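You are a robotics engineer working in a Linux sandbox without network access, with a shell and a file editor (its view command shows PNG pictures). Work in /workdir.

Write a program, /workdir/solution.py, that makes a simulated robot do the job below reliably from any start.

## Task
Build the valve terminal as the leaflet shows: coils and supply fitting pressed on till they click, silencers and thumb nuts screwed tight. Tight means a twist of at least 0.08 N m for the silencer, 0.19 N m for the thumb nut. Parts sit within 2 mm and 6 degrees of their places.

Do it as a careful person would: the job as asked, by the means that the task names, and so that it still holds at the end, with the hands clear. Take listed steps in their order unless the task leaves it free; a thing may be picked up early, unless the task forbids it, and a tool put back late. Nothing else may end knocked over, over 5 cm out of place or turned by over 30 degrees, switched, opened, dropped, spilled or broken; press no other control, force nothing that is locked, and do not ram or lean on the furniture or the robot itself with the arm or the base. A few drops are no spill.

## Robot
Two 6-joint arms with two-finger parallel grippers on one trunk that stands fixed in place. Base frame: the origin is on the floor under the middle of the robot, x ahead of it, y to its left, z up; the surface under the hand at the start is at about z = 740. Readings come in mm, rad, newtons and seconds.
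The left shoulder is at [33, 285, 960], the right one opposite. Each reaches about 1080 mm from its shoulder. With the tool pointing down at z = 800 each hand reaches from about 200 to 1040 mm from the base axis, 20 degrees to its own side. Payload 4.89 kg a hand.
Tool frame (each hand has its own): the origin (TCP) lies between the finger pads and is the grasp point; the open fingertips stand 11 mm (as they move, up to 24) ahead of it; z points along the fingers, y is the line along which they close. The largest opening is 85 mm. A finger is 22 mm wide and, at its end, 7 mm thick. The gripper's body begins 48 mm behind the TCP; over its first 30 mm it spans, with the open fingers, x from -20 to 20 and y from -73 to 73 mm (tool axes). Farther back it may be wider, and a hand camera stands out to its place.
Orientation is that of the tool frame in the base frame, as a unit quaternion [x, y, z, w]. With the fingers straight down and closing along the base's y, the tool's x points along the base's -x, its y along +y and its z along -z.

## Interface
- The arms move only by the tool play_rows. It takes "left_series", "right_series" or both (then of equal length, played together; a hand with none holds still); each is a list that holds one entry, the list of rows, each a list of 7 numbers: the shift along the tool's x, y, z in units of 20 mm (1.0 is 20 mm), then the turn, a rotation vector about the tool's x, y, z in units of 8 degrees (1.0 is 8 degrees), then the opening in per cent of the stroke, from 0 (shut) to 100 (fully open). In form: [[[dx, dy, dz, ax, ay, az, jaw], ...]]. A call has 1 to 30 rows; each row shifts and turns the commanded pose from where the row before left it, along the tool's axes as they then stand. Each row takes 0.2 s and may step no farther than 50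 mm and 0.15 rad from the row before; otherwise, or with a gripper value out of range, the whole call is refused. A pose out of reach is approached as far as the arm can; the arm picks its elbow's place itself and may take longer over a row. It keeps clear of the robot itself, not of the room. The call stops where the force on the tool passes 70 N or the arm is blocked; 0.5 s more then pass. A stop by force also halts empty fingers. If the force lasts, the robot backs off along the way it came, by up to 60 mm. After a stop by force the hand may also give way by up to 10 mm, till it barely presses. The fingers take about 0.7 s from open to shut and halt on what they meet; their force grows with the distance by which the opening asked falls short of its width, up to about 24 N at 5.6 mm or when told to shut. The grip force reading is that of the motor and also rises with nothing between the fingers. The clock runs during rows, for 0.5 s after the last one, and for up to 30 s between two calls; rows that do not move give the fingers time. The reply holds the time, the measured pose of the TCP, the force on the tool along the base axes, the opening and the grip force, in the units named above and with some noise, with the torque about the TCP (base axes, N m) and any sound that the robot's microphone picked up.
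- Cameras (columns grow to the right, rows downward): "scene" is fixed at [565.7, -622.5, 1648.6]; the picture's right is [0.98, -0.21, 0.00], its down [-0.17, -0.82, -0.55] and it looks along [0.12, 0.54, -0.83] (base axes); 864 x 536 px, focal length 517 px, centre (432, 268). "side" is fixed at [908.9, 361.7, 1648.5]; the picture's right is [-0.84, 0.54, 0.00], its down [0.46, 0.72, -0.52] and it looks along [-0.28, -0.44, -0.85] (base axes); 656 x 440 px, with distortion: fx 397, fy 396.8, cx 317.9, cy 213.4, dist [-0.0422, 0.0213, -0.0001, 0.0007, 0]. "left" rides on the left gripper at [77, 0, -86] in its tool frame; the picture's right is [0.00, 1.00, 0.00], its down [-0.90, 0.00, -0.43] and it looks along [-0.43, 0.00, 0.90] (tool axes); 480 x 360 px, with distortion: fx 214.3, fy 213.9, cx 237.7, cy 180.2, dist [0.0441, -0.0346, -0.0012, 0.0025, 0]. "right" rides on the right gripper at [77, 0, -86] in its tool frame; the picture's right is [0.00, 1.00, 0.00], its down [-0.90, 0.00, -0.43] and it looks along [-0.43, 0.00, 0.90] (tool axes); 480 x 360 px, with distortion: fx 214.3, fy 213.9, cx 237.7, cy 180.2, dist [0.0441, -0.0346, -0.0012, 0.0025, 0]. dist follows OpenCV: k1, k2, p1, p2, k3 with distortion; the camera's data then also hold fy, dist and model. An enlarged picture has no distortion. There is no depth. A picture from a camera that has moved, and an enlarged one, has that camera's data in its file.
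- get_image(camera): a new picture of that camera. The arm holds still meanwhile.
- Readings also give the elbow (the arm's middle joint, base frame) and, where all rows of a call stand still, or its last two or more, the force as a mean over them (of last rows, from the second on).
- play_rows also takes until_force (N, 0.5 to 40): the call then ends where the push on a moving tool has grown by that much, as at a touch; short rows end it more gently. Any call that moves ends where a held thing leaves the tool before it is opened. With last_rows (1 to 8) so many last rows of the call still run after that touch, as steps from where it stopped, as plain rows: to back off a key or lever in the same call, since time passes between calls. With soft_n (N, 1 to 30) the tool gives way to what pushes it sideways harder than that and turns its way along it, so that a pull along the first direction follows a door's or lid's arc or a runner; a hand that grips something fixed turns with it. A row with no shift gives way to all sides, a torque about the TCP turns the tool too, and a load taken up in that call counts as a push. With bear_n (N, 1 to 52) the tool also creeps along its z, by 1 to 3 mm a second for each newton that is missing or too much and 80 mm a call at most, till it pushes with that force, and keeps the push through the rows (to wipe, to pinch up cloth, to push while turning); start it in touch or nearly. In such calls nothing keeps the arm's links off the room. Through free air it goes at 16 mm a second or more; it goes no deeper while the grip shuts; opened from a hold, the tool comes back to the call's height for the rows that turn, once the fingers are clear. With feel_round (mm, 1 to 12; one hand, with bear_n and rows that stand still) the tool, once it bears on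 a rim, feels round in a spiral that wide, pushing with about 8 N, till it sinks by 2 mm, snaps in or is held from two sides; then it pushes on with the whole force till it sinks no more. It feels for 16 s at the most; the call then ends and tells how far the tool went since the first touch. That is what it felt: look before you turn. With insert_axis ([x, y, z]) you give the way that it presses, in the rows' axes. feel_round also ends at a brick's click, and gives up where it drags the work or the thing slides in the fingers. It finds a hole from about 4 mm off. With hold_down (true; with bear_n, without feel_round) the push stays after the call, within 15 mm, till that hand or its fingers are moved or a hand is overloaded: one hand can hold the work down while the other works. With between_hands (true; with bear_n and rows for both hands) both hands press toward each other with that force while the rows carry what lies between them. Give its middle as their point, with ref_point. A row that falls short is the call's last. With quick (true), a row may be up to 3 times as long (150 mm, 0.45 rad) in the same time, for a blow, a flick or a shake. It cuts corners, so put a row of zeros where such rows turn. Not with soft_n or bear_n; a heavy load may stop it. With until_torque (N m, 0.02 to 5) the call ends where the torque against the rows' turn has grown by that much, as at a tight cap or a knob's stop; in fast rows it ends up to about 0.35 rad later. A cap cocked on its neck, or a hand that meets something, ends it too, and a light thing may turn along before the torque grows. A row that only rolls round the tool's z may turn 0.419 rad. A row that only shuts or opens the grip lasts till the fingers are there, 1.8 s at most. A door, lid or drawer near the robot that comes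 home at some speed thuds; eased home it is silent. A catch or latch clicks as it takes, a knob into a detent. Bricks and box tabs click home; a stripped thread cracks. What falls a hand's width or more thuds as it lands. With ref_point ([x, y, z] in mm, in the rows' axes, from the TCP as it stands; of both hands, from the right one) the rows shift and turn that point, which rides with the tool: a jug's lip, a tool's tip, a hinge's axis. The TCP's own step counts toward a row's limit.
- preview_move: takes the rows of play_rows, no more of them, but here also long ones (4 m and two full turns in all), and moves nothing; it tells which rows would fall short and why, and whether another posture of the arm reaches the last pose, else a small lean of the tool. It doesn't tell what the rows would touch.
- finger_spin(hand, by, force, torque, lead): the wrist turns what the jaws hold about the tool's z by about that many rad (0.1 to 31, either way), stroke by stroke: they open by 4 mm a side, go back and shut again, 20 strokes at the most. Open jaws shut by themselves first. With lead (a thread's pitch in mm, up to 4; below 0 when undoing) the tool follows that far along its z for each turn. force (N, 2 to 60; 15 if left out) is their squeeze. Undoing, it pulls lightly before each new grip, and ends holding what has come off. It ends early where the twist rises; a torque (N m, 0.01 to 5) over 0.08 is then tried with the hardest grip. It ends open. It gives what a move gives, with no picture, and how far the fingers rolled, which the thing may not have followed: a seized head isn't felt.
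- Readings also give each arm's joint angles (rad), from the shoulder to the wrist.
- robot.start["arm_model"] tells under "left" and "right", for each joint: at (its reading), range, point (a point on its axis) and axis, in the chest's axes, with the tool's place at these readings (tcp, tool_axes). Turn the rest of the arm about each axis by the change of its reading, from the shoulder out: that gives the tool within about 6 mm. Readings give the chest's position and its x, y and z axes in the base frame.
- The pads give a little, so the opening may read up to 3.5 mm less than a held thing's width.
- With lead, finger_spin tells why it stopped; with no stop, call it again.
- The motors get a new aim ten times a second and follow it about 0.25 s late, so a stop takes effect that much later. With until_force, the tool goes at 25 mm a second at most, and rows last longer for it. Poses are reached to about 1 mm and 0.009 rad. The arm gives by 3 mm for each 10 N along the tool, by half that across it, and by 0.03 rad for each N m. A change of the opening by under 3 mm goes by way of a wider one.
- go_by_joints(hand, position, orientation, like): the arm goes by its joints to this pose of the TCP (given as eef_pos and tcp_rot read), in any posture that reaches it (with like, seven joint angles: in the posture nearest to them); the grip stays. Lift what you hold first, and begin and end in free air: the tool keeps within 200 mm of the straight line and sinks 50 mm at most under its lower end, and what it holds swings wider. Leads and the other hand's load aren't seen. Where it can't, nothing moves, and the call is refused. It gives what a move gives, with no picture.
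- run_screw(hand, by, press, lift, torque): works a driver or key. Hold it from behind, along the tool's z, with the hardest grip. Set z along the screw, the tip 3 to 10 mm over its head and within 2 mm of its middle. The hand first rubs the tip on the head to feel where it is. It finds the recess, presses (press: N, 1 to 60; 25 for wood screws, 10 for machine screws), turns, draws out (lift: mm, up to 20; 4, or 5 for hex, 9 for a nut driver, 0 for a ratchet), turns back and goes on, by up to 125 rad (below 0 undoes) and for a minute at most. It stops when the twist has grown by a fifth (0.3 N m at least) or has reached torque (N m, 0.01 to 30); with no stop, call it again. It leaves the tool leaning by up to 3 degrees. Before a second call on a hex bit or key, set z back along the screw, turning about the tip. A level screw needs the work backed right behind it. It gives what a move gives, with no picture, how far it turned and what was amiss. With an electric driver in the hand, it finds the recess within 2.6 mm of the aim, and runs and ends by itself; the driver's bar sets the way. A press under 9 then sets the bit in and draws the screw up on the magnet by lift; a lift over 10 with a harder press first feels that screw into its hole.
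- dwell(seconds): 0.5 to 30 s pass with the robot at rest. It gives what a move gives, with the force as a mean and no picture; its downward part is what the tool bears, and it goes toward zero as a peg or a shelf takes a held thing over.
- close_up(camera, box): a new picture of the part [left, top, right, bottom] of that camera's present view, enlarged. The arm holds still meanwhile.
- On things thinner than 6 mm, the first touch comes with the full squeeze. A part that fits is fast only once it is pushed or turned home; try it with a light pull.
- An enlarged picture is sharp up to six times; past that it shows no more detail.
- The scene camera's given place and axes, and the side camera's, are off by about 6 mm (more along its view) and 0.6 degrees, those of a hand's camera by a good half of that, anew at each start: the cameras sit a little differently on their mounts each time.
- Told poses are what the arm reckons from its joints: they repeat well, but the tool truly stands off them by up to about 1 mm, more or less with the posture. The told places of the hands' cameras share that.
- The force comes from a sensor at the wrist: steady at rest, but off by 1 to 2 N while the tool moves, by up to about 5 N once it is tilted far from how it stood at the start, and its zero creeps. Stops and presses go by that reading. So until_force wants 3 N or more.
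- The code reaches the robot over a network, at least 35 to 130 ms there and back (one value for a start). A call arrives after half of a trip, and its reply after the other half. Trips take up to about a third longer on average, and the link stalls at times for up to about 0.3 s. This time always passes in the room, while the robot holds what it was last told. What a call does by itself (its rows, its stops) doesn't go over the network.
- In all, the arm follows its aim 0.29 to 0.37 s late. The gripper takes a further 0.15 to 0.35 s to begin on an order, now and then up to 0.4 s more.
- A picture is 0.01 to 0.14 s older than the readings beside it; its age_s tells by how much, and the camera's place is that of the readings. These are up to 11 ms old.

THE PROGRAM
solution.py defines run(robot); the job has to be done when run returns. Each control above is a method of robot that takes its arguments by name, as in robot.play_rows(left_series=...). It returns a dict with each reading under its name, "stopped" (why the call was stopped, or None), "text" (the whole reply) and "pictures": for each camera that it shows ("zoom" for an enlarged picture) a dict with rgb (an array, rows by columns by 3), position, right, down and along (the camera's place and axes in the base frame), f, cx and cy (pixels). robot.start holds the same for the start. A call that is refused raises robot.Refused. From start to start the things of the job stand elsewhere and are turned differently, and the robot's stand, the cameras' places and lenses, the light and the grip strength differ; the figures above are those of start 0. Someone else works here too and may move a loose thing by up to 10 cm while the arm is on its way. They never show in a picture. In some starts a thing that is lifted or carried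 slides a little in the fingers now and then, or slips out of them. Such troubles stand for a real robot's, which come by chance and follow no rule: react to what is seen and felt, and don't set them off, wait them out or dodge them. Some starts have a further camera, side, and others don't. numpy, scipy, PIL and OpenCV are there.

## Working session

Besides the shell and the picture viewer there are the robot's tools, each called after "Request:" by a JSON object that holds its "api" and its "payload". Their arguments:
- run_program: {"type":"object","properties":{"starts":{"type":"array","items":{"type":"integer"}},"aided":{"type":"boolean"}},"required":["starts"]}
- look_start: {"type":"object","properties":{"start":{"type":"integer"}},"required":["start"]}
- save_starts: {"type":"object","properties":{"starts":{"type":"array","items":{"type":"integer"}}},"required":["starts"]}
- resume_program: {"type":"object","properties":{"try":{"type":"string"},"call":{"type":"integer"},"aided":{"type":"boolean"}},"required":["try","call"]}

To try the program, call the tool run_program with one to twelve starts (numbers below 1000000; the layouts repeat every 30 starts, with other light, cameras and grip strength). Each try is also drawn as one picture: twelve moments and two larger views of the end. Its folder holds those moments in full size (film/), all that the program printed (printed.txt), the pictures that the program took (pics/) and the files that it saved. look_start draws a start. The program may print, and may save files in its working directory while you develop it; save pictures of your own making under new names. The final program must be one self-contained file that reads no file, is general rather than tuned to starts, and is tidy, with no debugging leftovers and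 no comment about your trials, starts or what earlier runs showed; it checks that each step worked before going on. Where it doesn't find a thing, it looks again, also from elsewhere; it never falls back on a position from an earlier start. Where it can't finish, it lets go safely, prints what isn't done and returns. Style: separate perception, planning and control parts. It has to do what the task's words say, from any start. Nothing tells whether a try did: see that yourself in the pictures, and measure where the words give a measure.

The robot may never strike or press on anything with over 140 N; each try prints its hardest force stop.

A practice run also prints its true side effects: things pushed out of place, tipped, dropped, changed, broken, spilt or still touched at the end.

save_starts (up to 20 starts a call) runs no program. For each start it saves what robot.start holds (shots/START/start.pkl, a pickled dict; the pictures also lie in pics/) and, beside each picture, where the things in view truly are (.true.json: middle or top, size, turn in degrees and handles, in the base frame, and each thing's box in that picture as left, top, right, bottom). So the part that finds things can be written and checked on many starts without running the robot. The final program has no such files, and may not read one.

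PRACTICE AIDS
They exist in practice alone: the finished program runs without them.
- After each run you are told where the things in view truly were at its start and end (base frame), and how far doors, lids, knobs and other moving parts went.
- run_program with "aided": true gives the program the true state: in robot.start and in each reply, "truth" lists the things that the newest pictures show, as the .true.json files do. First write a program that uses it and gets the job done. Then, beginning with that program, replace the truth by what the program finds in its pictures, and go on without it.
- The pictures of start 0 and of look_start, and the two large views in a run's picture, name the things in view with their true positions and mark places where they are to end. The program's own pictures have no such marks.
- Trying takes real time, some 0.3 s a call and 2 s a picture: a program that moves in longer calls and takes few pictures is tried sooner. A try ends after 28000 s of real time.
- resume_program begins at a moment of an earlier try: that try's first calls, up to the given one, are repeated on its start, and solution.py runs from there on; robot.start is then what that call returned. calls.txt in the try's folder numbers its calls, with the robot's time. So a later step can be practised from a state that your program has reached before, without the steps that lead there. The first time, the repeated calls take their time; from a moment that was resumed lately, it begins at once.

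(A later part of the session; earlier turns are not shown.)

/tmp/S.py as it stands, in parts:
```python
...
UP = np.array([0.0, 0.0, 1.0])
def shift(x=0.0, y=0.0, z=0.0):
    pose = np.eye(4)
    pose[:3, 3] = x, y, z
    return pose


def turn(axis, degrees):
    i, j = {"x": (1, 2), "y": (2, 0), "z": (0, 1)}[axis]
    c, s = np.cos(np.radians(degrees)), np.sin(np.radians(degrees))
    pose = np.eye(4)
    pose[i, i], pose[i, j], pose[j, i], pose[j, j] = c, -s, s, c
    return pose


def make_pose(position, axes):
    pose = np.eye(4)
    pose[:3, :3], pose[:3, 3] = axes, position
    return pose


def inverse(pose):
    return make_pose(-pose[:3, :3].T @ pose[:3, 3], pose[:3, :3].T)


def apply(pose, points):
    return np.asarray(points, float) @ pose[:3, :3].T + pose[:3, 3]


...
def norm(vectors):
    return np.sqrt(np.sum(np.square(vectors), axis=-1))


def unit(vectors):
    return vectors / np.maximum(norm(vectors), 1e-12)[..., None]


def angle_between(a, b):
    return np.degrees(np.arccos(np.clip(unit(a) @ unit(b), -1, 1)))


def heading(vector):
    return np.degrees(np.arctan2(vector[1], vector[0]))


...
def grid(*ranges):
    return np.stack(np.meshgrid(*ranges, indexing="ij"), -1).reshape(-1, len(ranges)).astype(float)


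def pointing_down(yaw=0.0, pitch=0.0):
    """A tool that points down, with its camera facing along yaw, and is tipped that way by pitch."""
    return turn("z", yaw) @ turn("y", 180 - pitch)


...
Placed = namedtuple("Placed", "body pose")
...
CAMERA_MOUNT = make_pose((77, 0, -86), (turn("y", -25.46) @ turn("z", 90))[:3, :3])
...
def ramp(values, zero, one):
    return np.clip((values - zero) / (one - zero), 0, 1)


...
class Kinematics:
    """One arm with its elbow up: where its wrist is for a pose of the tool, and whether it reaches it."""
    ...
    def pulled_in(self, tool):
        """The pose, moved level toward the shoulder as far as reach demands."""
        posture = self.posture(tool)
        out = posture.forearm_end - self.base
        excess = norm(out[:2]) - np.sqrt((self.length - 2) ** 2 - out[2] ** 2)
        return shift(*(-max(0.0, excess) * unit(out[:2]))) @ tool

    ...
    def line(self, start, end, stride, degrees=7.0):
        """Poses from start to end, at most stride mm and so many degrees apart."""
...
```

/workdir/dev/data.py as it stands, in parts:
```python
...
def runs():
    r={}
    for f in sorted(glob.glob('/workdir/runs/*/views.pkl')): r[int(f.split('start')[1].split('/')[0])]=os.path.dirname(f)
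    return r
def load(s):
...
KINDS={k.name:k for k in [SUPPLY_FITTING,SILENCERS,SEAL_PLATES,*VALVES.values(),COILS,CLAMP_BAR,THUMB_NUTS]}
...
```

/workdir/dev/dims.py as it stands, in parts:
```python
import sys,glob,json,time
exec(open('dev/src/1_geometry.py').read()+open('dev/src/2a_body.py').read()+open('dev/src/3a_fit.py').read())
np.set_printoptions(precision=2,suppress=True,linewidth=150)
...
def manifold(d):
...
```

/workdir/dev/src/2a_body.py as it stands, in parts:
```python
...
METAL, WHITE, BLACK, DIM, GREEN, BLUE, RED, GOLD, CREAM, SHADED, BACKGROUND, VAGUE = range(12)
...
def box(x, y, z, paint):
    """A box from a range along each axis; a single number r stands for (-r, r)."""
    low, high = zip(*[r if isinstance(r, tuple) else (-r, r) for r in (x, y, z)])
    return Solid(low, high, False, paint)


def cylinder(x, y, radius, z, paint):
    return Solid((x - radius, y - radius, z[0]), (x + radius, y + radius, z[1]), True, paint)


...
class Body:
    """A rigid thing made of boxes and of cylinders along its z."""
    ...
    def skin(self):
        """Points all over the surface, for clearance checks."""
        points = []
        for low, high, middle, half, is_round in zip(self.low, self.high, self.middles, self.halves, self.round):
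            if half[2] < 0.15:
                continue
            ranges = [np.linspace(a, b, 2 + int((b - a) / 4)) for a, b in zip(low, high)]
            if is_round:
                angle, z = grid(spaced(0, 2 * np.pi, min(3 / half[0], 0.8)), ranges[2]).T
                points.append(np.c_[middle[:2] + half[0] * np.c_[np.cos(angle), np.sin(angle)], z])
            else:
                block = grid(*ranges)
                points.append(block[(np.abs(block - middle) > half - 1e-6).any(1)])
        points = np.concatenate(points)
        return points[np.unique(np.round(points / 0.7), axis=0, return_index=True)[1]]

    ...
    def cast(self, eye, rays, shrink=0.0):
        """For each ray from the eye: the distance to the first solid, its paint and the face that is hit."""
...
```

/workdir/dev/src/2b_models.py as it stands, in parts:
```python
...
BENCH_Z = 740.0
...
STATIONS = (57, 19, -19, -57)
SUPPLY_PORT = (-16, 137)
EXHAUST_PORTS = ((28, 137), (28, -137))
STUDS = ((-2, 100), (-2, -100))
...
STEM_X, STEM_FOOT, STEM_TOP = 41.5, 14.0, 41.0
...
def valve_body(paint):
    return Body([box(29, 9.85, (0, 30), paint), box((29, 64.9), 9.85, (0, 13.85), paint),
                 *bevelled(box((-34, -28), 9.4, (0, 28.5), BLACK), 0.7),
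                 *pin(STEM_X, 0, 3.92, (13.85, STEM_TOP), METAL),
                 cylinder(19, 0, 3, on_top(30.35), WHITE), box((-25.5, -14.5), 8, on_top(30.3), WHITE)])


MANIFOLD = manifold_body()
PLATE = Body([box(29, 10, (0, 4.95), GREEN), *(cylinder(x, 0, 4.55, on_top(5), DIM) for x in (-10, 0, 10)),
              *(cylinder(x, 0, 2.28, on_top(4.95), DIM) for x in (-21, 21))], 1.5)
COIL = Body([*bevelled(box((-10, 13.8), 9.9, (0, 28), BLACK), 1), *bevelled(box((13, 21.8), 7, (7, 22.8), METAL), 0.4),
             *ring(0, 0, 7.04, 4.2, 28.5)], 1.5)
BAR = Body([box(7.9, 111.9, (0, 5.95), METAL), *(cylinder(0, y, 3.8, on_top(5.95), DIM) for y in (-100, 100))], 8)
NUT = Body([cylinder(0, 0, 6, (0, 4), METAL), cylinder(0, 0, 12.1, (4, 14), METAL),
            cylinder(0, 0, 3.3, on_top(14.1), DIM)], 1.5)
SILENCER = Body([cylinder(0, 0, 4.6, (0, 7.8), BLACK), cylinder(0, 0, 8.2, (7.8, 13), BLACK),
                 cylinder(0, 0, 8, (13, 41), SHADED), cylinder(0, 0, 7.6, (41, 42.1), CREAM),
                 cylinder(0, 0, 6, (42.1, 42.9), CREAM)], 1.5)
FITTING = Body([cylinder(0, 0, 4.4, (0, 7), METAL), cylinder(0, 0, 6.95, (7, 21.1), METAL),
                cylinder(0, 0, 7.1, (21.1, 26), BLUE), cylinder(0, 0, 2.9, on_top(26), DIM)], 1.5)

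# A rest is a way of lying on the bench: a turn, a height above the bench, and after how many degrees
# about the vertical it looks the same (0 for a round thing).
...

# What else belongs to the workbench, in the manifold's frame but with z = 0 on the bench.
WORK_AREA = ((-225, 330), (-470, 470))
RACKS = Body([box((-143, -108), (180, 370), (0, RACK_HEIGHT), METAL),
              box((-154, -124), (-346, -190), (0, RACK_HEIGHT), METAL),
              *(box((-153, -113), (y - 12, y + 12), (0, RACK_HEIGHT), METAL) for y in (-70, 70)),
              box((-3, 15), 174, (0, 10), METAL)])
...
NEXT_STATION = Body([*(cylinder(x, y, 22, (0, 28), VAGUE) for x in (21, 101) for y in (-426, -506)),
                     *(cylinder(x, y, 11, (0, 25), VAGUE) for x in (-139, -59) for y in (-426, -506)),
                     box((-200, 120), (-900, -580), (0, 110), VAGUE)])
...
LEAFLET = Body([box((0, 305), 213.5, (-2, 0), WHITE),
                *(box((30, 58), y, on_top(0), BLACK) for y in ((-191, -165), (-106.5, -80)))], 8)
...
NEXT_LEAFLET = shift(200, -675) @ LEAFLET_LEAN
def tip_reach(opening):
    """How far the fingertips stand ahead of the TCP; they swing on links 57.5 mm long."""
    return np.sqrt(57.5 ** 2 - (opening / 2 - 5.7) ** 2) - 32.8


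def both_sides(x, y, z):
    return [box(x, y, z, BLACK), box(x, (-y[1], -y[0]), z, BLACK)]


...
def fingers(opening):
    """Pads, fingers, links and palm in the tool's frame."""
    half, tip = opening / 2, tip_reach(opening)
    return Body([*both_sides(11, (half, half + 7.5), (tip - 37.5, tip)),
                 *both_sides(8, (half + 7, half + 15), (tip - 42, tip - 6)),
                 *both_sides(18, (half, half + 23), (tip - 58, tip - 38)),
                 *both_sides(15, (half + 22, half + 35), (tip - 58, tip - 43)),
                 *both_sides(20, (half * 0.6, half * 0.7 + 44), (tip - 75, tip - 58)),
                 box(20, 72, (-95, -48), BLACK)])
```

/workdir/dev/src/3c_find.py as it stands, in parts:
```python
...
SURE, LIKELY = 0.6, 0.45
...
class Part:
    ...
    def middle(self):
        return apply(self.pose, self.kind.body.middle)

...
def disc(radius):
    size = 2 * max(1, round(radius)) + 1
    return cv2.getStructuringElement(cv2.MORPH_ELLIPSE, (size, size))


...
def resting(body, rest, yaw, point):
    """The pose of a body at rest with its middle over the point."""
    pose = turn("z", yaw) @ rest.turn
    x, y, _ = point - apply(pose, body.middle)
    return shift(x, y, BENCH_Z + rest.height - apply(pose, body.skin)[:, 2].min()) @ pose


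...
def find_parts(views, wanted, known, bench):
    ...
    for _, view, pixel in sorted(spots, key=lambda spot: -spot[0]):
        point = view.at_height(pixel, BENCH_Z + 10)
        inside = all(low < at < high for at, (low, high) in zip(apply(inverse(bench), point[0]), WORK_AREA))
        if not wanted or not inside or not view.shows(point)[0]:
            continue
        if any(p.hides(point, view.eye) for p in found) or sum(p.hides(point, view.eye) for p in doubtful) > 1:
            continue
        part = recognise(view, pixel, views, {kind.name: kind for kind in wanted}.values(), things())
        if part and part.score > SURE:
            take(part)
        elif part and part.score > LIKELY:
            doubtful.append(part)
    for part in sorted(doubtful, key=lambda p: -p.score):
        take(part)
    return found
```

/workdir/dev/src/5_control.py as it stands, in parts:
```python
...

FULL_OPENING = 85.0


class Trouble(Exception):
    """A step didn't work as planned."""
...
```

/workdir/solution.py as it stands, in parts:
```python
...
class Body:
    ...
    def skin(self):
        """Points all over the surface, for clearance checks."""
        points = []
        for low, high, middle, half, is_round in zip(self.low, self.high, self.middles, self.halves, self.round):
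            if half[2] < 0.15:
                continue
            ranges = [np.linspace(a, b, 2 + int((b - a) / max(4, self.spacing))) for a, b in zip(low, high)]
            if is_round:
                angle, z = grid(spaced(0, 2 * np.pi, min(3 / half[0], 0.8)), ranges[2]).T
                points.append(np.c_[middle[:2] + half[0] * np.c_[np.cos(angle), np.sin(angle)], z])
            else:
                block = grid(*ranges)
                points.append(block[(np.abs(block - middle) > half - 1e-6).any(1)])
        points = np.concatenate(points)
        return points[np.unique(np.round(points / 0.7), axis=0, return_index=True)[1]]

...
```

```bash
cd /workdir/dev; python - <<'E'
s=open('src/2a_body.py').read()
s=s.replace("2 + int((b - a) / 4)","2 + int((b - a) / max(4, self.spacing))").replace("min(3 / half[0], 0.8)","min(max(3, self.spacing) / half[0], 0.8)")
open('src/2a_body.py','w').write(s)
s=open('src/2b_models.py').read()
a=s.index('# A rest is a way'); b=s.index('# What else belongs')
s=s[:a]+'''# A rest is a way of lying on the bench: a turn, a height above the bench, and after how many degrees about
# the vertical it looks the same (0 for a round thing). A kind's first rest is the way up that it is built in.
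# A grip closes along one of the part's axes; the fingertips reach bite mm below its middle.
Rest = namedtuple("Rest", "turn height period")
Grip = namedtuple("Grip", "middle axis width bite")
Kind = namedtuple("Kind", "name body paint rests grips")

X, Y, Z = range(3)
RACK_HEIGHT = 11.0
UPRIGHT = np.eye(4)
ROUND_RESTS = (Rest(UPRIGHT, 0, 0), Rest(turn("y", 90), 0, 360), Rest(turn("y", 180), 0, 0))
BOX_RESTS = tuple(Rest(turn("x", roll), 0, 360) for roll in (0, 90, -90))
FLAT_RESTS = (Rest(UPRIGHT, 0, 180), Rest(UPRIGHT, RACK_HEIGHT, 180))

SUPPLY_FITTING = Kind("supply fitting", FITTING, BLUE, ROUND_RESTS,
                      (Grip((0, 0, 18), Y, 14, 6), Grip((0, 0, 13), Z, 26, 5), Grip((0, 0, 13), Z, 26, 0)))
SILENCERS = Kind("silencer", SILENCER, CREAM, ROUND_RESTS,
                 (Grip((0, 0, 30), Y, 16, 7), Grip((0, 0, 21.5), Z, 43, 5), Grip((0, 0, 21.5), Z, 43, 0)))
SEAL_PLATES = Kind("seal plate", PLATE, GREEN, (*FLAT_RESTS, Rest(turn("y", 19), 0, 360), Rest(turn("x", 42), 0, 360)),
                   (*(Grip((x, 0, 2.5), Y, 20, 1.7) for x in (0, -12, 12)), Grip((0, 0, 2.5), X, 58, 1.7)))
VALVES = {paint: Kind(f"{name} valve", valve_body(paint), paint, BOX_RESTS,
                      (*(Grip((x, 0, 24), Y, 20, 6) for x in (4, -10, 16)), Grip((5.7, 0, 27), X, 79, 5),
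                       Grip((4, 0, 15), Z, 30, 5)))
          for name, paint in (("blue", BLUE), ("red", RED), ("gold", GOLD))}
COILS = Kind("coil", COIL, BLACK, (*BOX_RESTS, *(Rest(turn("y", pitch), 0, 360) for pitch in (-90, 90, 180))),
             (Grip((1, 0, 21), Y, 20, 6), Grip((6, 0, 18), X, 32, 5), Grip((2, 0, 14), Z, 28, 5)))
CLAMP_BAR = Kind("clamp bar", BAR, METAL, (*FLAT_RESTS, Rest(turn("x", 3.7), 0, 360), Rest(turn("y", 45), 0, 360)),
                 tuple(Grip((0, y, 3), X, 16, 2.2) for y in (0, -20, 20, -40, 40)))
THUMB_NUTS = Kind("thumb nut", NUT, METAL, ROUND_RESTS, (Grip((0, 0, 9), Y, 24.5, 4), Grip((0, 0, 7), Z, 14, 2)))

'''+s[b:]
s=s.replace('''                 *both_sides(20, (half * 0.6, half * 0.7 + 44), (tip - 75, tip - 58)),
                 box(20, 72, (-95, -48), BLACK)])
''','''                 *both_sides(20, (half * 0.6, half * 0.7 + 44), (tip - 75, tip - 58)),
                 box(20, 72, (-95, -48), BLACK)])


FULL_OPENING = 85.0

# The rest of the hand: the palm, the camera on its bracket, the socket opposite and the wrist.
HAND = Body([box(20, 72, (-95, -48), VAGUE), box((20, 98), 26, (-124, -82), VAGUE),
             box((-55, -20), 16, (-124, -86), VAGUE), cylinder(0, 0, 45, (-240, -80), VAGUE)], 12)
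''')
open('src/2b_models.py','w').write(s)
s=open('src/5_control.py').read()
s=s.replace("FULL_OPENING = 85.0\n\n\n","")
open('src/5_control.py','w').write(s)
s=open('src/3c_find.py').read()
s=s.replace("        if part and part.score > SURE:\n","        if part and part.score > (0.75 if part.kind.paint == METAL else SURE):\n")
open('src/3c_find.py','w').write(s)
E
cat > src/4b_plan.py <<'E'
class Relief:
    """How high things stand over each square mm round the manifold."""

    SIZE = np.array([850, 1400])

    def __init__(self, bench, things, ground=None):
        self.corner = bench[:2, 3] - (350, 700)
        self.maps = {0: np.full(self.SIZE, BENCH_Z, np.float32) if ground is None else ground.maps[0].copy()}
        for body, pose in things:
            for solid in body.solids:
                self.add(Body([solid]), pose)

    def add(self, body, pose):
        corners = apply(pose, body.corners)[:, :2] - self.corner
        low, high = (np.int32(np.clip(bound, 0, self.SIZE)) for bound in (corners.min(0), corners.max(0) + 1))
        points = grid(*(np.arange(a, b) + 0.5 + c for a, b, c in zip(low, high, self.corner)), [BENCH_Z])
        eye = apply(pose, body.middle) + 1e5 * UP
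        rays = unit(points - eye)
        tops = eye[2] + rays[:, 2] * body.cast(apply(inverse(pose), eye), rays @ pose[:3, :3])[0]
        window = self.maps[0][low[0]:high[0], low[1]:high[1]]
        window[:] = np.maximum(window, tops.reshape(window.shape))

    def headroom(self, points, margin):
        """How far the points stay above everything within margin mm of them."""
        if margin not in self.maps:
            self.maps[margin] = cv2.dilate(self.maps[0], disc(margin) if margin < 10 else np.ones((2 * margin + 1,) * 2))
        i, j = np.clip(points[:, :2] - self.corner, 0, self.SIZE - 1).astype(int).T
        return np.min(points[:, 2] - self.maps[margin][i, j])

    def clears(self, tool, opening, margin, above=0.2):
        """Whether the fingers and the hand keep off everything."""
        return (self.headroom(apply(tool, finger_points(round(opening))), margin) > above and
                self.headroom(apply(tool, HAND.skin), max(margin, 10)) > max(above, 4))

    def free_spots(self, bench):
        """Places on this workstation's bare bench, each with how far it is to the next thing."""
        room = cv2.distanceTransform(np.uint8(self.maps[0] < BENCH_Z + 1), cv2.DIST_L2, 3)
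        points = apply(bench, grid(np.arange(-185, 150, 12), np.arange(-330, 380, 12), [0]))
        return points, room[tuple(np.int32(points[:, :2] - self.corner).T)]


@lru_cache(maxsize=None)
def finger_points(opening):
    points = fingers(opening).skin
    return points[points[:, 2] > -47]


def reaches(kinematics, relief, tool, spare=0.0):
    """Whether the arm gets there with its wrist joints well clear of everything."""
    posture = kinematics.posture(tool)
    joints = np.array([posture.wrist, posture.wrist - kinematics.wrist_length * posture.forward, posture.forearm_end])
    own_side = tool[1, 3] * np.sign(kinematics.base[1]) > -250
    return own_side and kinematics.spare(tool) > spare and relief.headroom(joints, 50) > 65


def raised(pose, height):
    return shift(0, 0, height) @ pose


def route(kinematics, relief, start, end, opening, load):
    """Poses that lead up from start, across with room to spare, and down to end. load: points that ride along."""
    points = np.concatenate([finger_points(round(opening))[::3], load])

    def roomy(tool):
        return (apply(tool, points)[:, 2].min() > BENCH_Z + 46 and relief.headroom(apply(tool, points), 16) > 10 and
                relief.headroom(apply(tool, HAND.skin), 16) > 10 and reaches(kinematics, relief, tool, -2))

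    for height in min(start[2, 3], end[2, 3]) + np.arange(0, 400, 12):
        over_start, over_end = (raised(pose, max(0, height - pose[2, 3])) for pose in (start, end))
        if all(roomy(kinematics.pulled_in(pose)) for pose in [over_start, *kinematics.line(over_start, over_end, 20)]):
            legs = [kinematics.line(start, over_start, 25), [over_start], kinematics.line(over_start, over_end, 40),
                    [over_end], kinematics.line(over_end, end, 25)]
            return [kinematics.pulled_in(pose) for leg in legs for pose in leg]
    return None


def viewpoint(kinematics, relief, target, distance, yaw, slant, aside=14):
    """A pose of the tool from which its camera sees the target past the fingers, as near as can be to that
    yaw and that slant from the vertical; aside is the angle between the tool and the line of sight."""
    choices = itertools.product(range(-120, 121, 15), range(0, 43, 6), (0, 8))
    for more_yaw, more_slant, less_aside in sorted(choices, key=lambda c: abs(c[0]) / 3 + c[1] + 0.7 * c[2]):
        tool = pointing_down(yaw + more_yaw, slant + more_slant - aside + less_aside)
        sight = (tool @ turn("y", less_aside - aside))[:3, 2]
        tool[:3, 3] = target - distance * sight - tool[:3, :3] @ CAMERA_MOUNT[:3, 3]
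        if reaches(kinematics, relief, tool, 3) and relief.clears(tool, FULL_OPENING, 16, 30):
            return tool
    return None


# pose: the part's, with the turn about its axis that the grasp is for. exact: the pads lie flat on the part.
Grasp = namedtuple("Grasp", "pose tool width opening exact cost")
Transfer = namedtuple("Transfer", "hand grasp target final cost")


def tilt(pose):
    return angle_between(pose[:3, 2], UP)


def variants(kind, pose):
    """The poses in which the part looks just the same."""
    period = kind.rests[0].period
    if period == 0 and 45 < tilt(pose) < 135:
        return [pose @ turn("z", heading(-pose[2, :3]))]
    return [pose @ turn("z", spin) for spin in range(0, 360, period or 15)]


def tools_for(grip, pose):
    """Poses of the tool for that grip, with their costs."""
    up = pose[:3, 2] if tilt(pose) < 30 and abs(pose[2, grip.axis]) < 0.15 else UP
    along = unit(np.cross(pose[:3, grip.axis], up))
    frame = make_pose(apply(pose, grip.middle), np.c_[along, np.cross(up, along), up])
    offsets = (0,) if tilt(pose) < 30 else (0, -6, 6)
    for side, pitch, offset in itertools.product((0, 180), range(-60, 61, 10), offsets):
        pad_depth = 5 + 6 * (abs(np.sin(np.radians(pitch))) + np.cos(np.radians(pitch)))
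        tool = frame @ shift(offset, 0, pad_depth - grip.bite) @ pointing_down(side, pitch)
        yield tool @ shift(0, 0, 11 - tip_reach(grip.width)), 0.4 * abs(pitch) + 3 * abs(offset)


def grasps(kind, pose, relief):
    """All grasps of a part at that pose for which the fingers have room."""
    for variant, (rank, grip) in itertools.product(variants(kind, pose), enumerate(kind.grips)):
        slope = abs(variant[2, grip.axis])
        for tool, cost in tools_for(grip, variant) if slope < 0.9 else ():
            for crowding, (gap, margin) in enumerate(((7, 5), (5, 3), (3.5, 2), (2.5, 1))):
                opening = min(FULL_OPENING, grip.width + 2 * gap)
                if relief.clears(tool, grip.width, margin) and relief.clears(tool, opening, margin):
                    yield Grasp(variant, tool, grip.width, opening, slope < 0.25, cost + 4 * rank + 3 * crowding ** 2)
                    break


def carried(grasp, target):
    """The pose of the tool when the grasped part is at the target."""
    return target @ inverse(grasp.pose) @ grasp.tool


def strain(kinematics, tool):
    """A cost for a stretched arm and a wrist that is rolled far."""
    return 6 * ramp(kinematics.spare(tool), 50, 0) + abs(kinematics.posture(tool).roll) / 60


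def reachable_grasps(part, relief, arms):
    options = [(grasp.cost + strain(kinematics, grasp.tool), hand, grasp)
               for grasp in grasps(part.kind, part.pose, relief) for hand, kinematics in arms.items()
               if reaches(kinematics, relief, grasp.tool) and kinematics.spare(raised(grasp.tool, 25)) > 0]
    return sorted(options, key=lambda option: option[0])


def plan_direct(part, goal, relief, arms, most_lean):
    """The best transfer that takes the part straight to its goal, or None."""
    best = None
    for cost, hand, grasp in reachable_grasps(part, relief, arms):
        lean = angle_between(grasp.tool[:3, 2], -grasp.pose[:3, 2])
        if not grasp.exact or lean > most_lean or (best and cost > best.cost):
            continue
        for target in variants(part.kind, goal):
            tool = carried(grasp, target)
            total = cost + strain(arms[hand], tool) + 0.3 * lean
            if best and total > best.cost or not reaches(arms[hand], relief, raised(tool, 45)):
                continue
            for crowding, margin in enumerate((5, 3, 1)):
                if all(relief.clears(tool, grasp.width + gap, margin, -0.8) for gap in (0, 3)):
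                    if not best or total + 2 * crowding < best.cost:
                        best = Transfer(hand, grasp, target, True, total + 2 * crowding)
                    break
    return best


def plan_relay(part, goal, relief, arms, bench):
    """A transfer to a free spot where the part lies better, for the arm that is nearer to its goal. Or None."""
    body = part.kind.body
    builder = max(arms.values(), key=lambda kinematics: kinematics.spare(goal @ pointing_down()))
    points, room = relief.free_spots(bench)
    spare = np.array([builder.spare(shift(*point) @ raised(pointing_down(), 80)) for point in points])
    usable = (room > 24) & (spare > 0) & (points[:, 1] * np.sign(builder.base[1]) > -220)
    points, room = points[usable], room[usable]
    costs = 40 * ramp(room, 55, 24) + (norm(points - part.middle) + norm(points - goal[:3, 3])) / 60
    spots = []
    for index in np.argsort(costs):
        if all(norm(points[index] - spot) > 35 for spot, _ in spots):
            spots.append((points[index], costs[index]))
    as_it_lies = Rest(make_pose((0, 0, 0), variants(part.kind, part.pose)[0][:3, :3]), 0, 360)
    better = [rest for rest in part.kind.rests[1:] if abs(tilt(rest.turn) - 90) < 1 and tilt(part.pose) > 135]
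    options = reachable_grasps(part, relief, arms)
    for rest in (part.kind.rests[0], *better, as_it_lies):
        turns, best = [resting(body, rest, yaw, np.zeros(3)) for yaw in range(0, 360, 30)], None
        for (cost, hand, grasp), (spot, spot_cost) in itertools.product(options[:150], spots):
            if best and cost + spot_cost > best.cost - 3:
                continue
            for target in turns:
                target = shift(*spot[:2]) @ target
                tool = carried(grasp, target)
                lean = 180 - tilt(tool)
                if abs(tool[2, 1]) > 0.15 or lean > 62:
                    break
                total = cost + spot_cost + strain(arms[hand], tool) + 0.4 * max(0, lean - 40)
                if ((not best or total < best.cost) and reaches(arms[hand], relief, tool, 20) and
                        all(relief.clears(tool, grasp.width + gap, 5) for gap in (0, 6)) and
                        relief.headroom(apply(target, body.skin), 10) > -0.5):
                    best = Transfer(hand, grasp, target, False, total)
        if best:
            return best
    return None


E
cat > tplan.py <<'E'
from data import *
import time
for s in ([int(a) for a in sys.argv[1:]] or runs()):
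    V,M=load(s); M=M['right']; B=shift(M[0,3],M[1,3],BENCH_Z)@turn('z',heading(M[:3,0])); L,F=pickle.load(open(runs()[s]+'/found.pkl','rb'))
    st=pickle.load(open(f'/workdir/shots/{s%30}/start.pkl','rb')); arms={h:Kinematics(st,h) for h in('left','right')}
    parts=[Part(KINDS[n],p,sc) for n,p,sc in F]; t=time.time()
    ground=Relief(B,[Placed(MANIFOLD,M),Placed(RACKS,B),Placed(NEXT_STATION,B),Placed(LEAFLET,L),Placed(LEAFLET,B@NEXT_LEAFLET)])
    slots=[(SUPPLY_FITTING,shift(*SUPPLY_PORT,-1),21)]+[(SILENCERS,shift(*p,-1.8),1) for p in EXHAUST_PORTS]+[(SEAL_PLATES,shift(0,y),31) for y in STATIONS]+[(VALVES[c],shift(0,y,5),31) for c,y in zip((BLUE,RED,GOLD,BLUE),STATIONS)]+[(COILS,shift(STEM_X,y,19),21) for y in STATIONS]+[(CLAMP_BAR,shift(-2,0,35),11)]+[(THUMB_NUTS,shift(*p,41),1) for p in STUDS]
    loose=list(parts); out=[]
    for kind,g,ml in slots:
        g=M@g; c=[p for p in loose if p.kind is kind]; p=min(c,key=lambda p:norm(p.middle-g[:3,3])); loose.remove(p); txt=kind.name.split()[-1][:3]+':'
        for k in range(4):
            R=Relief(B,[q.placed for q in parts if q is not p],ground)
            T=plan_direct(p,g,R,arms,ml) or plan_relay(p,g,R,arms,B)
            if not T: txt+='NONE!!'; break
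            txt+=f"{T.hand[0]}{T.cost:.0f}"+(f"/{180-tilt(T.grasp.tool):.0f}°" if tilt(T.grasp.tool)<175 else '')+('' if T.final else '>'); p.pose=T.target
            if T.final: break
        p.pose=g; out.append(txt)
    print(s,f'{time.time()-t:.0f}s',*out,flush=True)
E
export OMP_NUM_THREADS=1 OPENBLAS_NUM_THREADS=1; (timeout 300 python -u tplan.py 14 7 33 52 53 56 57 > /tmp/a.txt 2>&1 & sleep 1; timeout 300 python -u tplan.py 40 41 42 43 47 48 > /tmp/b.txt 2>&1; wait); cat /tmp/a.txt /tmp/b.txt
```

```text
14 5s fit:r9/10° sil:l21/30°>l3 sil:r0 pla:l14 pla:l0 pla:l2 pla:l38/40° val:l3 val:l5 val:l21/10° val:l10 coi:l9 coi:r27/30°>l9 coi:r11 coi:r6 bar:NONE!! nut:NONE!! nut:r0
7 6s fit:r16>l3>l3>l3> sil:r0 sil:r0 pla:r14 pla:NONE!! pla:r5/19° pla:l16/8° val:l3 val:l5 val:l6 val:l7 coi:r6 coi:r7 coi:r7 coi:r31 bar:NONE!! nut:NONE!! nut:r0
33 8s fit:r1 sil:r0 sil:r0 pla:l14 pla:NONE!! pla:r1 pla:l8>r17 val:l3 val:l6 val:r8 val:l15/10° coi:r5 coi:r6 coi:r4>r4>r4>r4> coi:r7 bar:l5>l3>l3>l3> nut:r0 nut:r0
52 4s fit:r1 sil:r0 sil:r0 pla:NONE!! pla:r14 pla:l14/10° pla:l19/28° val:l3 val:l6 val:l5 val:l6 coi:r10/10° coi:r5 coi:r6 coi:r6 bar:NONE!! nut:l0 nut:r0
53 6s fit:l11/10° sil:l2 sil:r2 pla:l15 pla:l0 pla:l1 pla:NONE!! val:l25/20° val:l7 val:l6 val:l6 coi:r15/10°>l6 coi:l22/10° coi:l7 coi:NONE!! bar:NONE!! nut:r11>l0 nut:r0
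56 5s fit:l37/20°>l4>l3>l3> sil:l0 sil:r0 pla:l15 pla:l0 pla:l0 pla:l18 val:l22/10° val:l16/10° val:l7 val:l6 coi:l5 coi:r16/10° coi:r16/10° coi:r10 bar:l2 nut:l0 nut:r0
57 5s fit:l0 sil:r14>l0 sil:r0 pla:l15 pla:l0 pla:l2 pla:l9>r14 val:l1 val:l38/20° val:l23/10° val:l11 coi:NONE!! coi:r13/10° coi:r8 coi:r9 bar:l2 nut:l0 nut:r0
40 4s fit:r1 sil:r0 sil:r0 pla:NONE!! pla:l12/11° pla:l12/10° pla:l50/30° val:r1 val:l5 val:l6 val:l6 coi:l7 coi:r6 coi:r6 coi:r5 bar:l2/6° nut:r0 nut:r0
41 4s fit:r2 sil:l0 sil:r0 pla:r14 pla:l11/10° pla:NONE!! pla:l16/9° val:l2 val:l6 val:l6 val:l6 coi:l5 coi:l5 coi:l4 coi:r5 bar:r2 nut:r0 nut:l0
42 4s fit:r16/20° sil:l2 sil:r0 pla:l22/10° pla:l0 pla:l1 pla:l15 val:l7 val:l4 val:l13 val:l9 coi:l10 coi:r18/10° coi:l9 coi:r10 bar:l3 nut:l0 nut:r0
43 4s fit:r3 sil:l0 sil:r0 pla:r14 pla:l0 pla:NONE!! pla:l14 val:r4 val:l5 val:l5 val:r8 coi:l4 coi:r5 coi:r6 coi:r18/10°>r7 bar:NONE!! nut:l0 nut:r0
47 4s fit:l5 sil:l0 sil:r0 pla:l15 pla:l0 pla:l4 pla:l14 val:l1 val:l7 val:l6 val:l15/10° coi:l4 coi:r21/10° coi:l7 coi:r8 bar:l3 nut:l2 nut:l0
48 9s fit:r1 sil:r0 sil:NONE!! pla:NONE!! pla:l11/9° pla:l14/10° pla:NONE!! val:l1 val:l7 val:l7 val:l5 coi:l5 coi:r6 coi:r6 coi:r4 bar:l10>l4>l4>l4> nut:r3 nut:r0
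```

```bash
cd /workdir/dev; sed -i 's/def clears(self, tool, opening, margin, above=0.2):/def clears(self, tool, opening, margin, above=-1.5):/; s/relief.clears(tool, grasp.width + gap, margin, -0.8)/relief.clears(tool, grasp.width + gap, margin)/' src/4b_plan.py
python - <<'E'
s=open('tplan.py').read()
s=s.replace("            if not T: txt+='NONE!!'; break\n","""            if not T or k==3:
                o=reachable_grasps(p,R,arms); print('  ',s,kind.name,apply(inverse(B),p.middle).round(),round(tilt(p.pose)),'grasps',len(list(grasps(kind,p.pose,R))),'reachable',len(o),[(h,round(arms[h].spare(raised(carried(gr,g),45))),round(R.headroom(apply(carried(gr,g),finger_points(round(gr.width+3))),1),1),round(R.headroom(apply(carried(gr,g),HAND.skin),10))) for c,h,gr in o[:3]])
            if not T: txt+='NONE!!'; break
""")
open('tplan.py','w').write(s)
E
export OMP_NUM_THREADS=1 OPENBLAS_NUM_THREADS=1; (timeout 300 python -u tplan.py 14 7 33 52 53 56 57 > /tmp/a.txt 2>&1 & sleep 1; timeout 300 python -u tplan.py 40 41 42 43 47 48 > /tmp/b.txt 2>&1; wait); cat /tmp/a.txt /tmp/b.txt | grep '^  ' | sed 's/np.float64//g'
```

```text
   14 thumb nut [ 91. -48.   7.] 0 grasps 62 reachable 0 []
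   7 clamp bar [144.  83.   6.] 16 grasps 0 reachable 0 []
   7 thumb nut [ 70. -43.   6.] 5 grasps 0 reachable 0 []
   33 coil [  67. -210.   14.] 0 grasps 37 reachable 24 [('right', -1, (24.6), 59), ('right', -1, (24.5), 59), ('right', -1, (24.4), 58)]
   33 clamp bar [-173.    6.    4.] 9 grasps 194 reachable 276 [('left', 60, (-2.0), 66), ('left', -9, (-1.7), 52), ('right', 171, (-2.0), 66)]
   52 clamp bar [-80. -41.   2.] 0 grasps 0 reachable 0 []
   53 coil [ 237. -254.   15.] 0 grasps 20 reachable 0 []
   57 coil [85. 16. 15.] 0 grasps 4 reachable 0 []
   48 clamp bar [-173.   -6.    9.] 54 grasps 608 reachable 1194 [('left', -51, (-17.5), 15), ('left', 316, (-14.3), 44), ('right', 319, (-14.3), 44)]
```

```bash
cd /workdir/dev; python - <<'E'
s=open('src/2b_models.py').read()
s=s.replace("X, Y, Z = range(3)\n","X, Y, Z = np.eye(3)\n").replace("A grip closes along one of the part's axes;","A grip closes along an axis in the part's frame;")
s=s.replace("Grip((6, 0, 18), X, 32, 5), Grip((2, 0, 14), Z, 28, 5)))","Grip((6, 0, 18), X, 32, 5), Grip((2, 0, 14), Z, 28, 5),\n              *(Grip((6, -1.5 * side, 16), unit(X + 0.6 * side * Y), 35, 6) for side in (-1, 1))))")
open('src/2b_models.py','w').write(s)
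s=open('src/4b_plan.py').read()
s=s.replace('''    up = pose[:3, 2] if tilt(pose) < 30 and abs(pose[2, grip.axis]) < 0.15 else UP
    along = unit(np.cross(pose[:3, grip.axis], up))
''','''    up = pose[:3, 2] if tilt(pose) < 30 and exact else UP
    along = unit(np.cross(pose[:3, :3] @ grip.axis, up))
''').replace("def tools_for(grip, pose):","def tools_for(grip, pose, exact):")
s=s.replace('''        slope = abs(variant[2, grip.axis])
        for tool, cost in tools_for(grip, variant) if slope < 0.9 else ():
''','''        slope = abs(variant[2, :3] @ grip.axis)
        exact = slope < 0.15 and grip.axis.max() == 1
        for tool, cost in tools_for(grip, variant, exact) if slope < 0.9 else ():
''').replace("                    yield Grasp(variant, tool, grip.width, opening, slope < 0.25, cost + 4 * rank + 3 * crowding ** 2)\n","                    cost += 4 * rank + 3 * crowding ** 2 + 20 * (not exact)\n                    yield Grasp(variant, tool, grip.width, opening, exact, cost)\n")
a=s.index('def plan_relay')
s=s[:a]+'''def relay_spots(part, goal, relief, arms, bench):
    """Free spots that the arm nearer to the goal reaches with ease, best first, each with a cost."""
    builder = max(arms.values(), key=lambda kinematics: kinematics.spare(goal @ pointing_down()))
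    points, room = relief.free_spots(bench)
    spare = np.array([builder.spare(shift(*point) @ raised(pointing_down(), 80)) for point in points])
    usable = (room > 24) & (spare > 0) & (points[:, 1] * np.sign(builder.base[1]) > -220)
    points, room = points[usable], room[usable]
    costs = 40 * ramp(room, 55, 24) + (norm(points - part.middle) + norm(points - goal[:3, 3])) / 60
    spots = []
    for index in np.argsort(costs):
        if all(norm(points[index] - spot) > 35 for spot, _ in spots):
            spots.append((points[index], costs[index]))
    return spots


def plan_relay(part, spots, relief, arms, is_handy):
    """A transfer to one of the spots: upright and handy if that can be done, else nearer to upright,
    else just as the part lies, away from what hems it in or props it up. None if there is none."""
    body, upright = part.kind.body, part.kind.rests[0]
    halfway = [rest for rest in part.kind.rests if abs(tilt(rest.turn) - 90) < 1 and tilt(part.pose) > 135]
    as_it_lies = Rest(make_pose((0, 0, 0), variants(part.kind, part.pose)[0][:3, :3]), 0, 360)
    options = sorted(itertools.product(reachable_grasps(part, relief, arms)[:150], enumerate(spots)),
                     key=lambda option: option[0][0] + option[1][1][1])
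    for rest in (upright, *halfway, as_it_lies):
        turns = [resting(body, rest, yaw, np.zeros(3)) for yaw in range(0, 360, 30)]

        @lru_cache(maxsize=None)
        def suits(spot_number, turn_number):
            pose = shift(*spots[spot_number][0][:2]) @ turns[turn_number]
            return relief.headroom(apply(pose, body.skin), 10) > -0.5 and (rest is not upright or is_handy(pose))

        for (cost, hand, grasp), (spot_number, (spot, _)) in options:
            sample = carried(grasp, turns[0])
            if abs(sample[2, 1]) > 0.15 or tilt(sample) < 118:
                continue
            targets = [shift(*spot[:2]) @ pose for pose in turns]
            for turn_number in np.argsort([strain(arms[hand], carried(grasp, target)) for target in targets]):
                tool = carried(grasp, targets[turn_number])
                if (reaches(arms[hand], relief, tool, 20) and relief.clears(tool, grasp.width + 6, 5) and
                        suits(spot_number, turn_number)):
                    return Transfer(hand, grasp, targets[turn_number], False, cost)
    return None


'''
open('src/4b_plan.py','w').write(s)
s=open('tplan.py').read()
s=s.replace("plan_relay(p,g,R,arms,B)","plan_relay(p,relay_spots(p,g,R,arms,B),R,arms,lambda q:plan_direct(Part(kind,q),g,R,arms,ml))")
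open('tplan.py','w').write(s)
E
export OMP_NUM_THREADS=1 OPENBLAS_NUM_THREADS=1; (timeout 300 python -u tplan.py 14 7 33  53 56  > /tmp/a.txt 2>&1 & sleep 1; timeout 300 python -u tplan.py 40 48 > /tmp/b.txt 2>&1; wait); cat /tmp/a.txt /tmp/b.txt | sed 's/np.float64//g'
```

```text
   14 thumb nut [ 91. -48.   7.] 0 grasps 62 reachable 0 []
14 6s fit:r9/10° sil:l12/30°>l3 sil:r0 pla:l14 pla:l0 pla:l2 pla:l30/30° val:l3 val:l5 val:l21/10° val:l10 coi:l5 coi:r16/30°>l9 coi:r11 coi:r6 bar:r13/10° nut:NONE!! nut:r0
   7 clamp bar [144.  83.   6.] 16 grasps 0 reachable 0 []
   7 thumb nut [ 70. -43.   6.] 5 grasps 0 reachable 0 []
7 6s fit:l1>r17/40°>l0 sil:r0 sil:r0 pla:r14 pla:r14 pla:r1/19° pla:l16/8° val:l3 val:l5 val:l6 val:l7 coi:r2 coi:r7 coi:r7 coi:r31 bar:NONE!! nut:NONE!! nut:r0
   33 clamp bar [-173.    6.    4.] 9 grasps 194 reachable 276 [('left', 60, (-2.0), 66), ('left', -9, (-1.7), 52), ('right', 171, (-2.0), 66)]
33 6s fit:r1 sil:r0 sil:r0 pla:l14 pla:l1 pla:r1 pla:r16/10° val:l3 val:l6 val:r8 val:l15/10° coi:r1 coi:r6 coi:r0>r7 coi:r7 bar:l21>l20>l20>l20> nut:r0 nut:r0
53 7s fit:l11/10° sil:l2 sil:r2 pla:l15 pla:l0 pla:l1 pla:l14 val:l25/20° val:l7 val:l6 val:l6 coi:l8/10°>l8 coi:l22/10° coi:l7 coi:r55/40°>l13 bar:r21/20°>l2 nut:r4>l0 nut:r0
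56 4s fit:l29/20°>l14/30°>l0 sil:l0 sil:r0 pla:l15 pla:l0 pla:l0 pla:l18 val:l22/10° val:l16/10° val:l7 val:l6 coi:l1 coi:r16/10° coi:r16/10° coi:r10 bar:l2 nut:l0 nut:r0
40 4s fit:r1 sil:r0 sil:r0 pla:r18/10° pla:l5/21° pla:l1 pla:l46/50° val:r1 val:l5 val:l6 val:l6 coi:l3 coi:r6 coi:r6 coi:r5 bar:l2/6° nut:r0 nut:r0
   48 clamp bar [-173.   -6.    9.] 54 grasps 608 reachable 1194 [('left', 316, (-14.3), 44), ('left', -51, (-17.5), 15), ('right', 319, (-14.3), 44)]
48 10s fit:r1 sil:r0 sil:r42/30°>r14/30°>r0 pla:r14 pla:l4/19° pla:l0 pla:l17 val:l1 val:l7 val:l7 val:l5 coi:l1 coi:r6 coi:r6 coi:r4 bar:l25>l20>l20>l20> nut:l0 nut:r0
```

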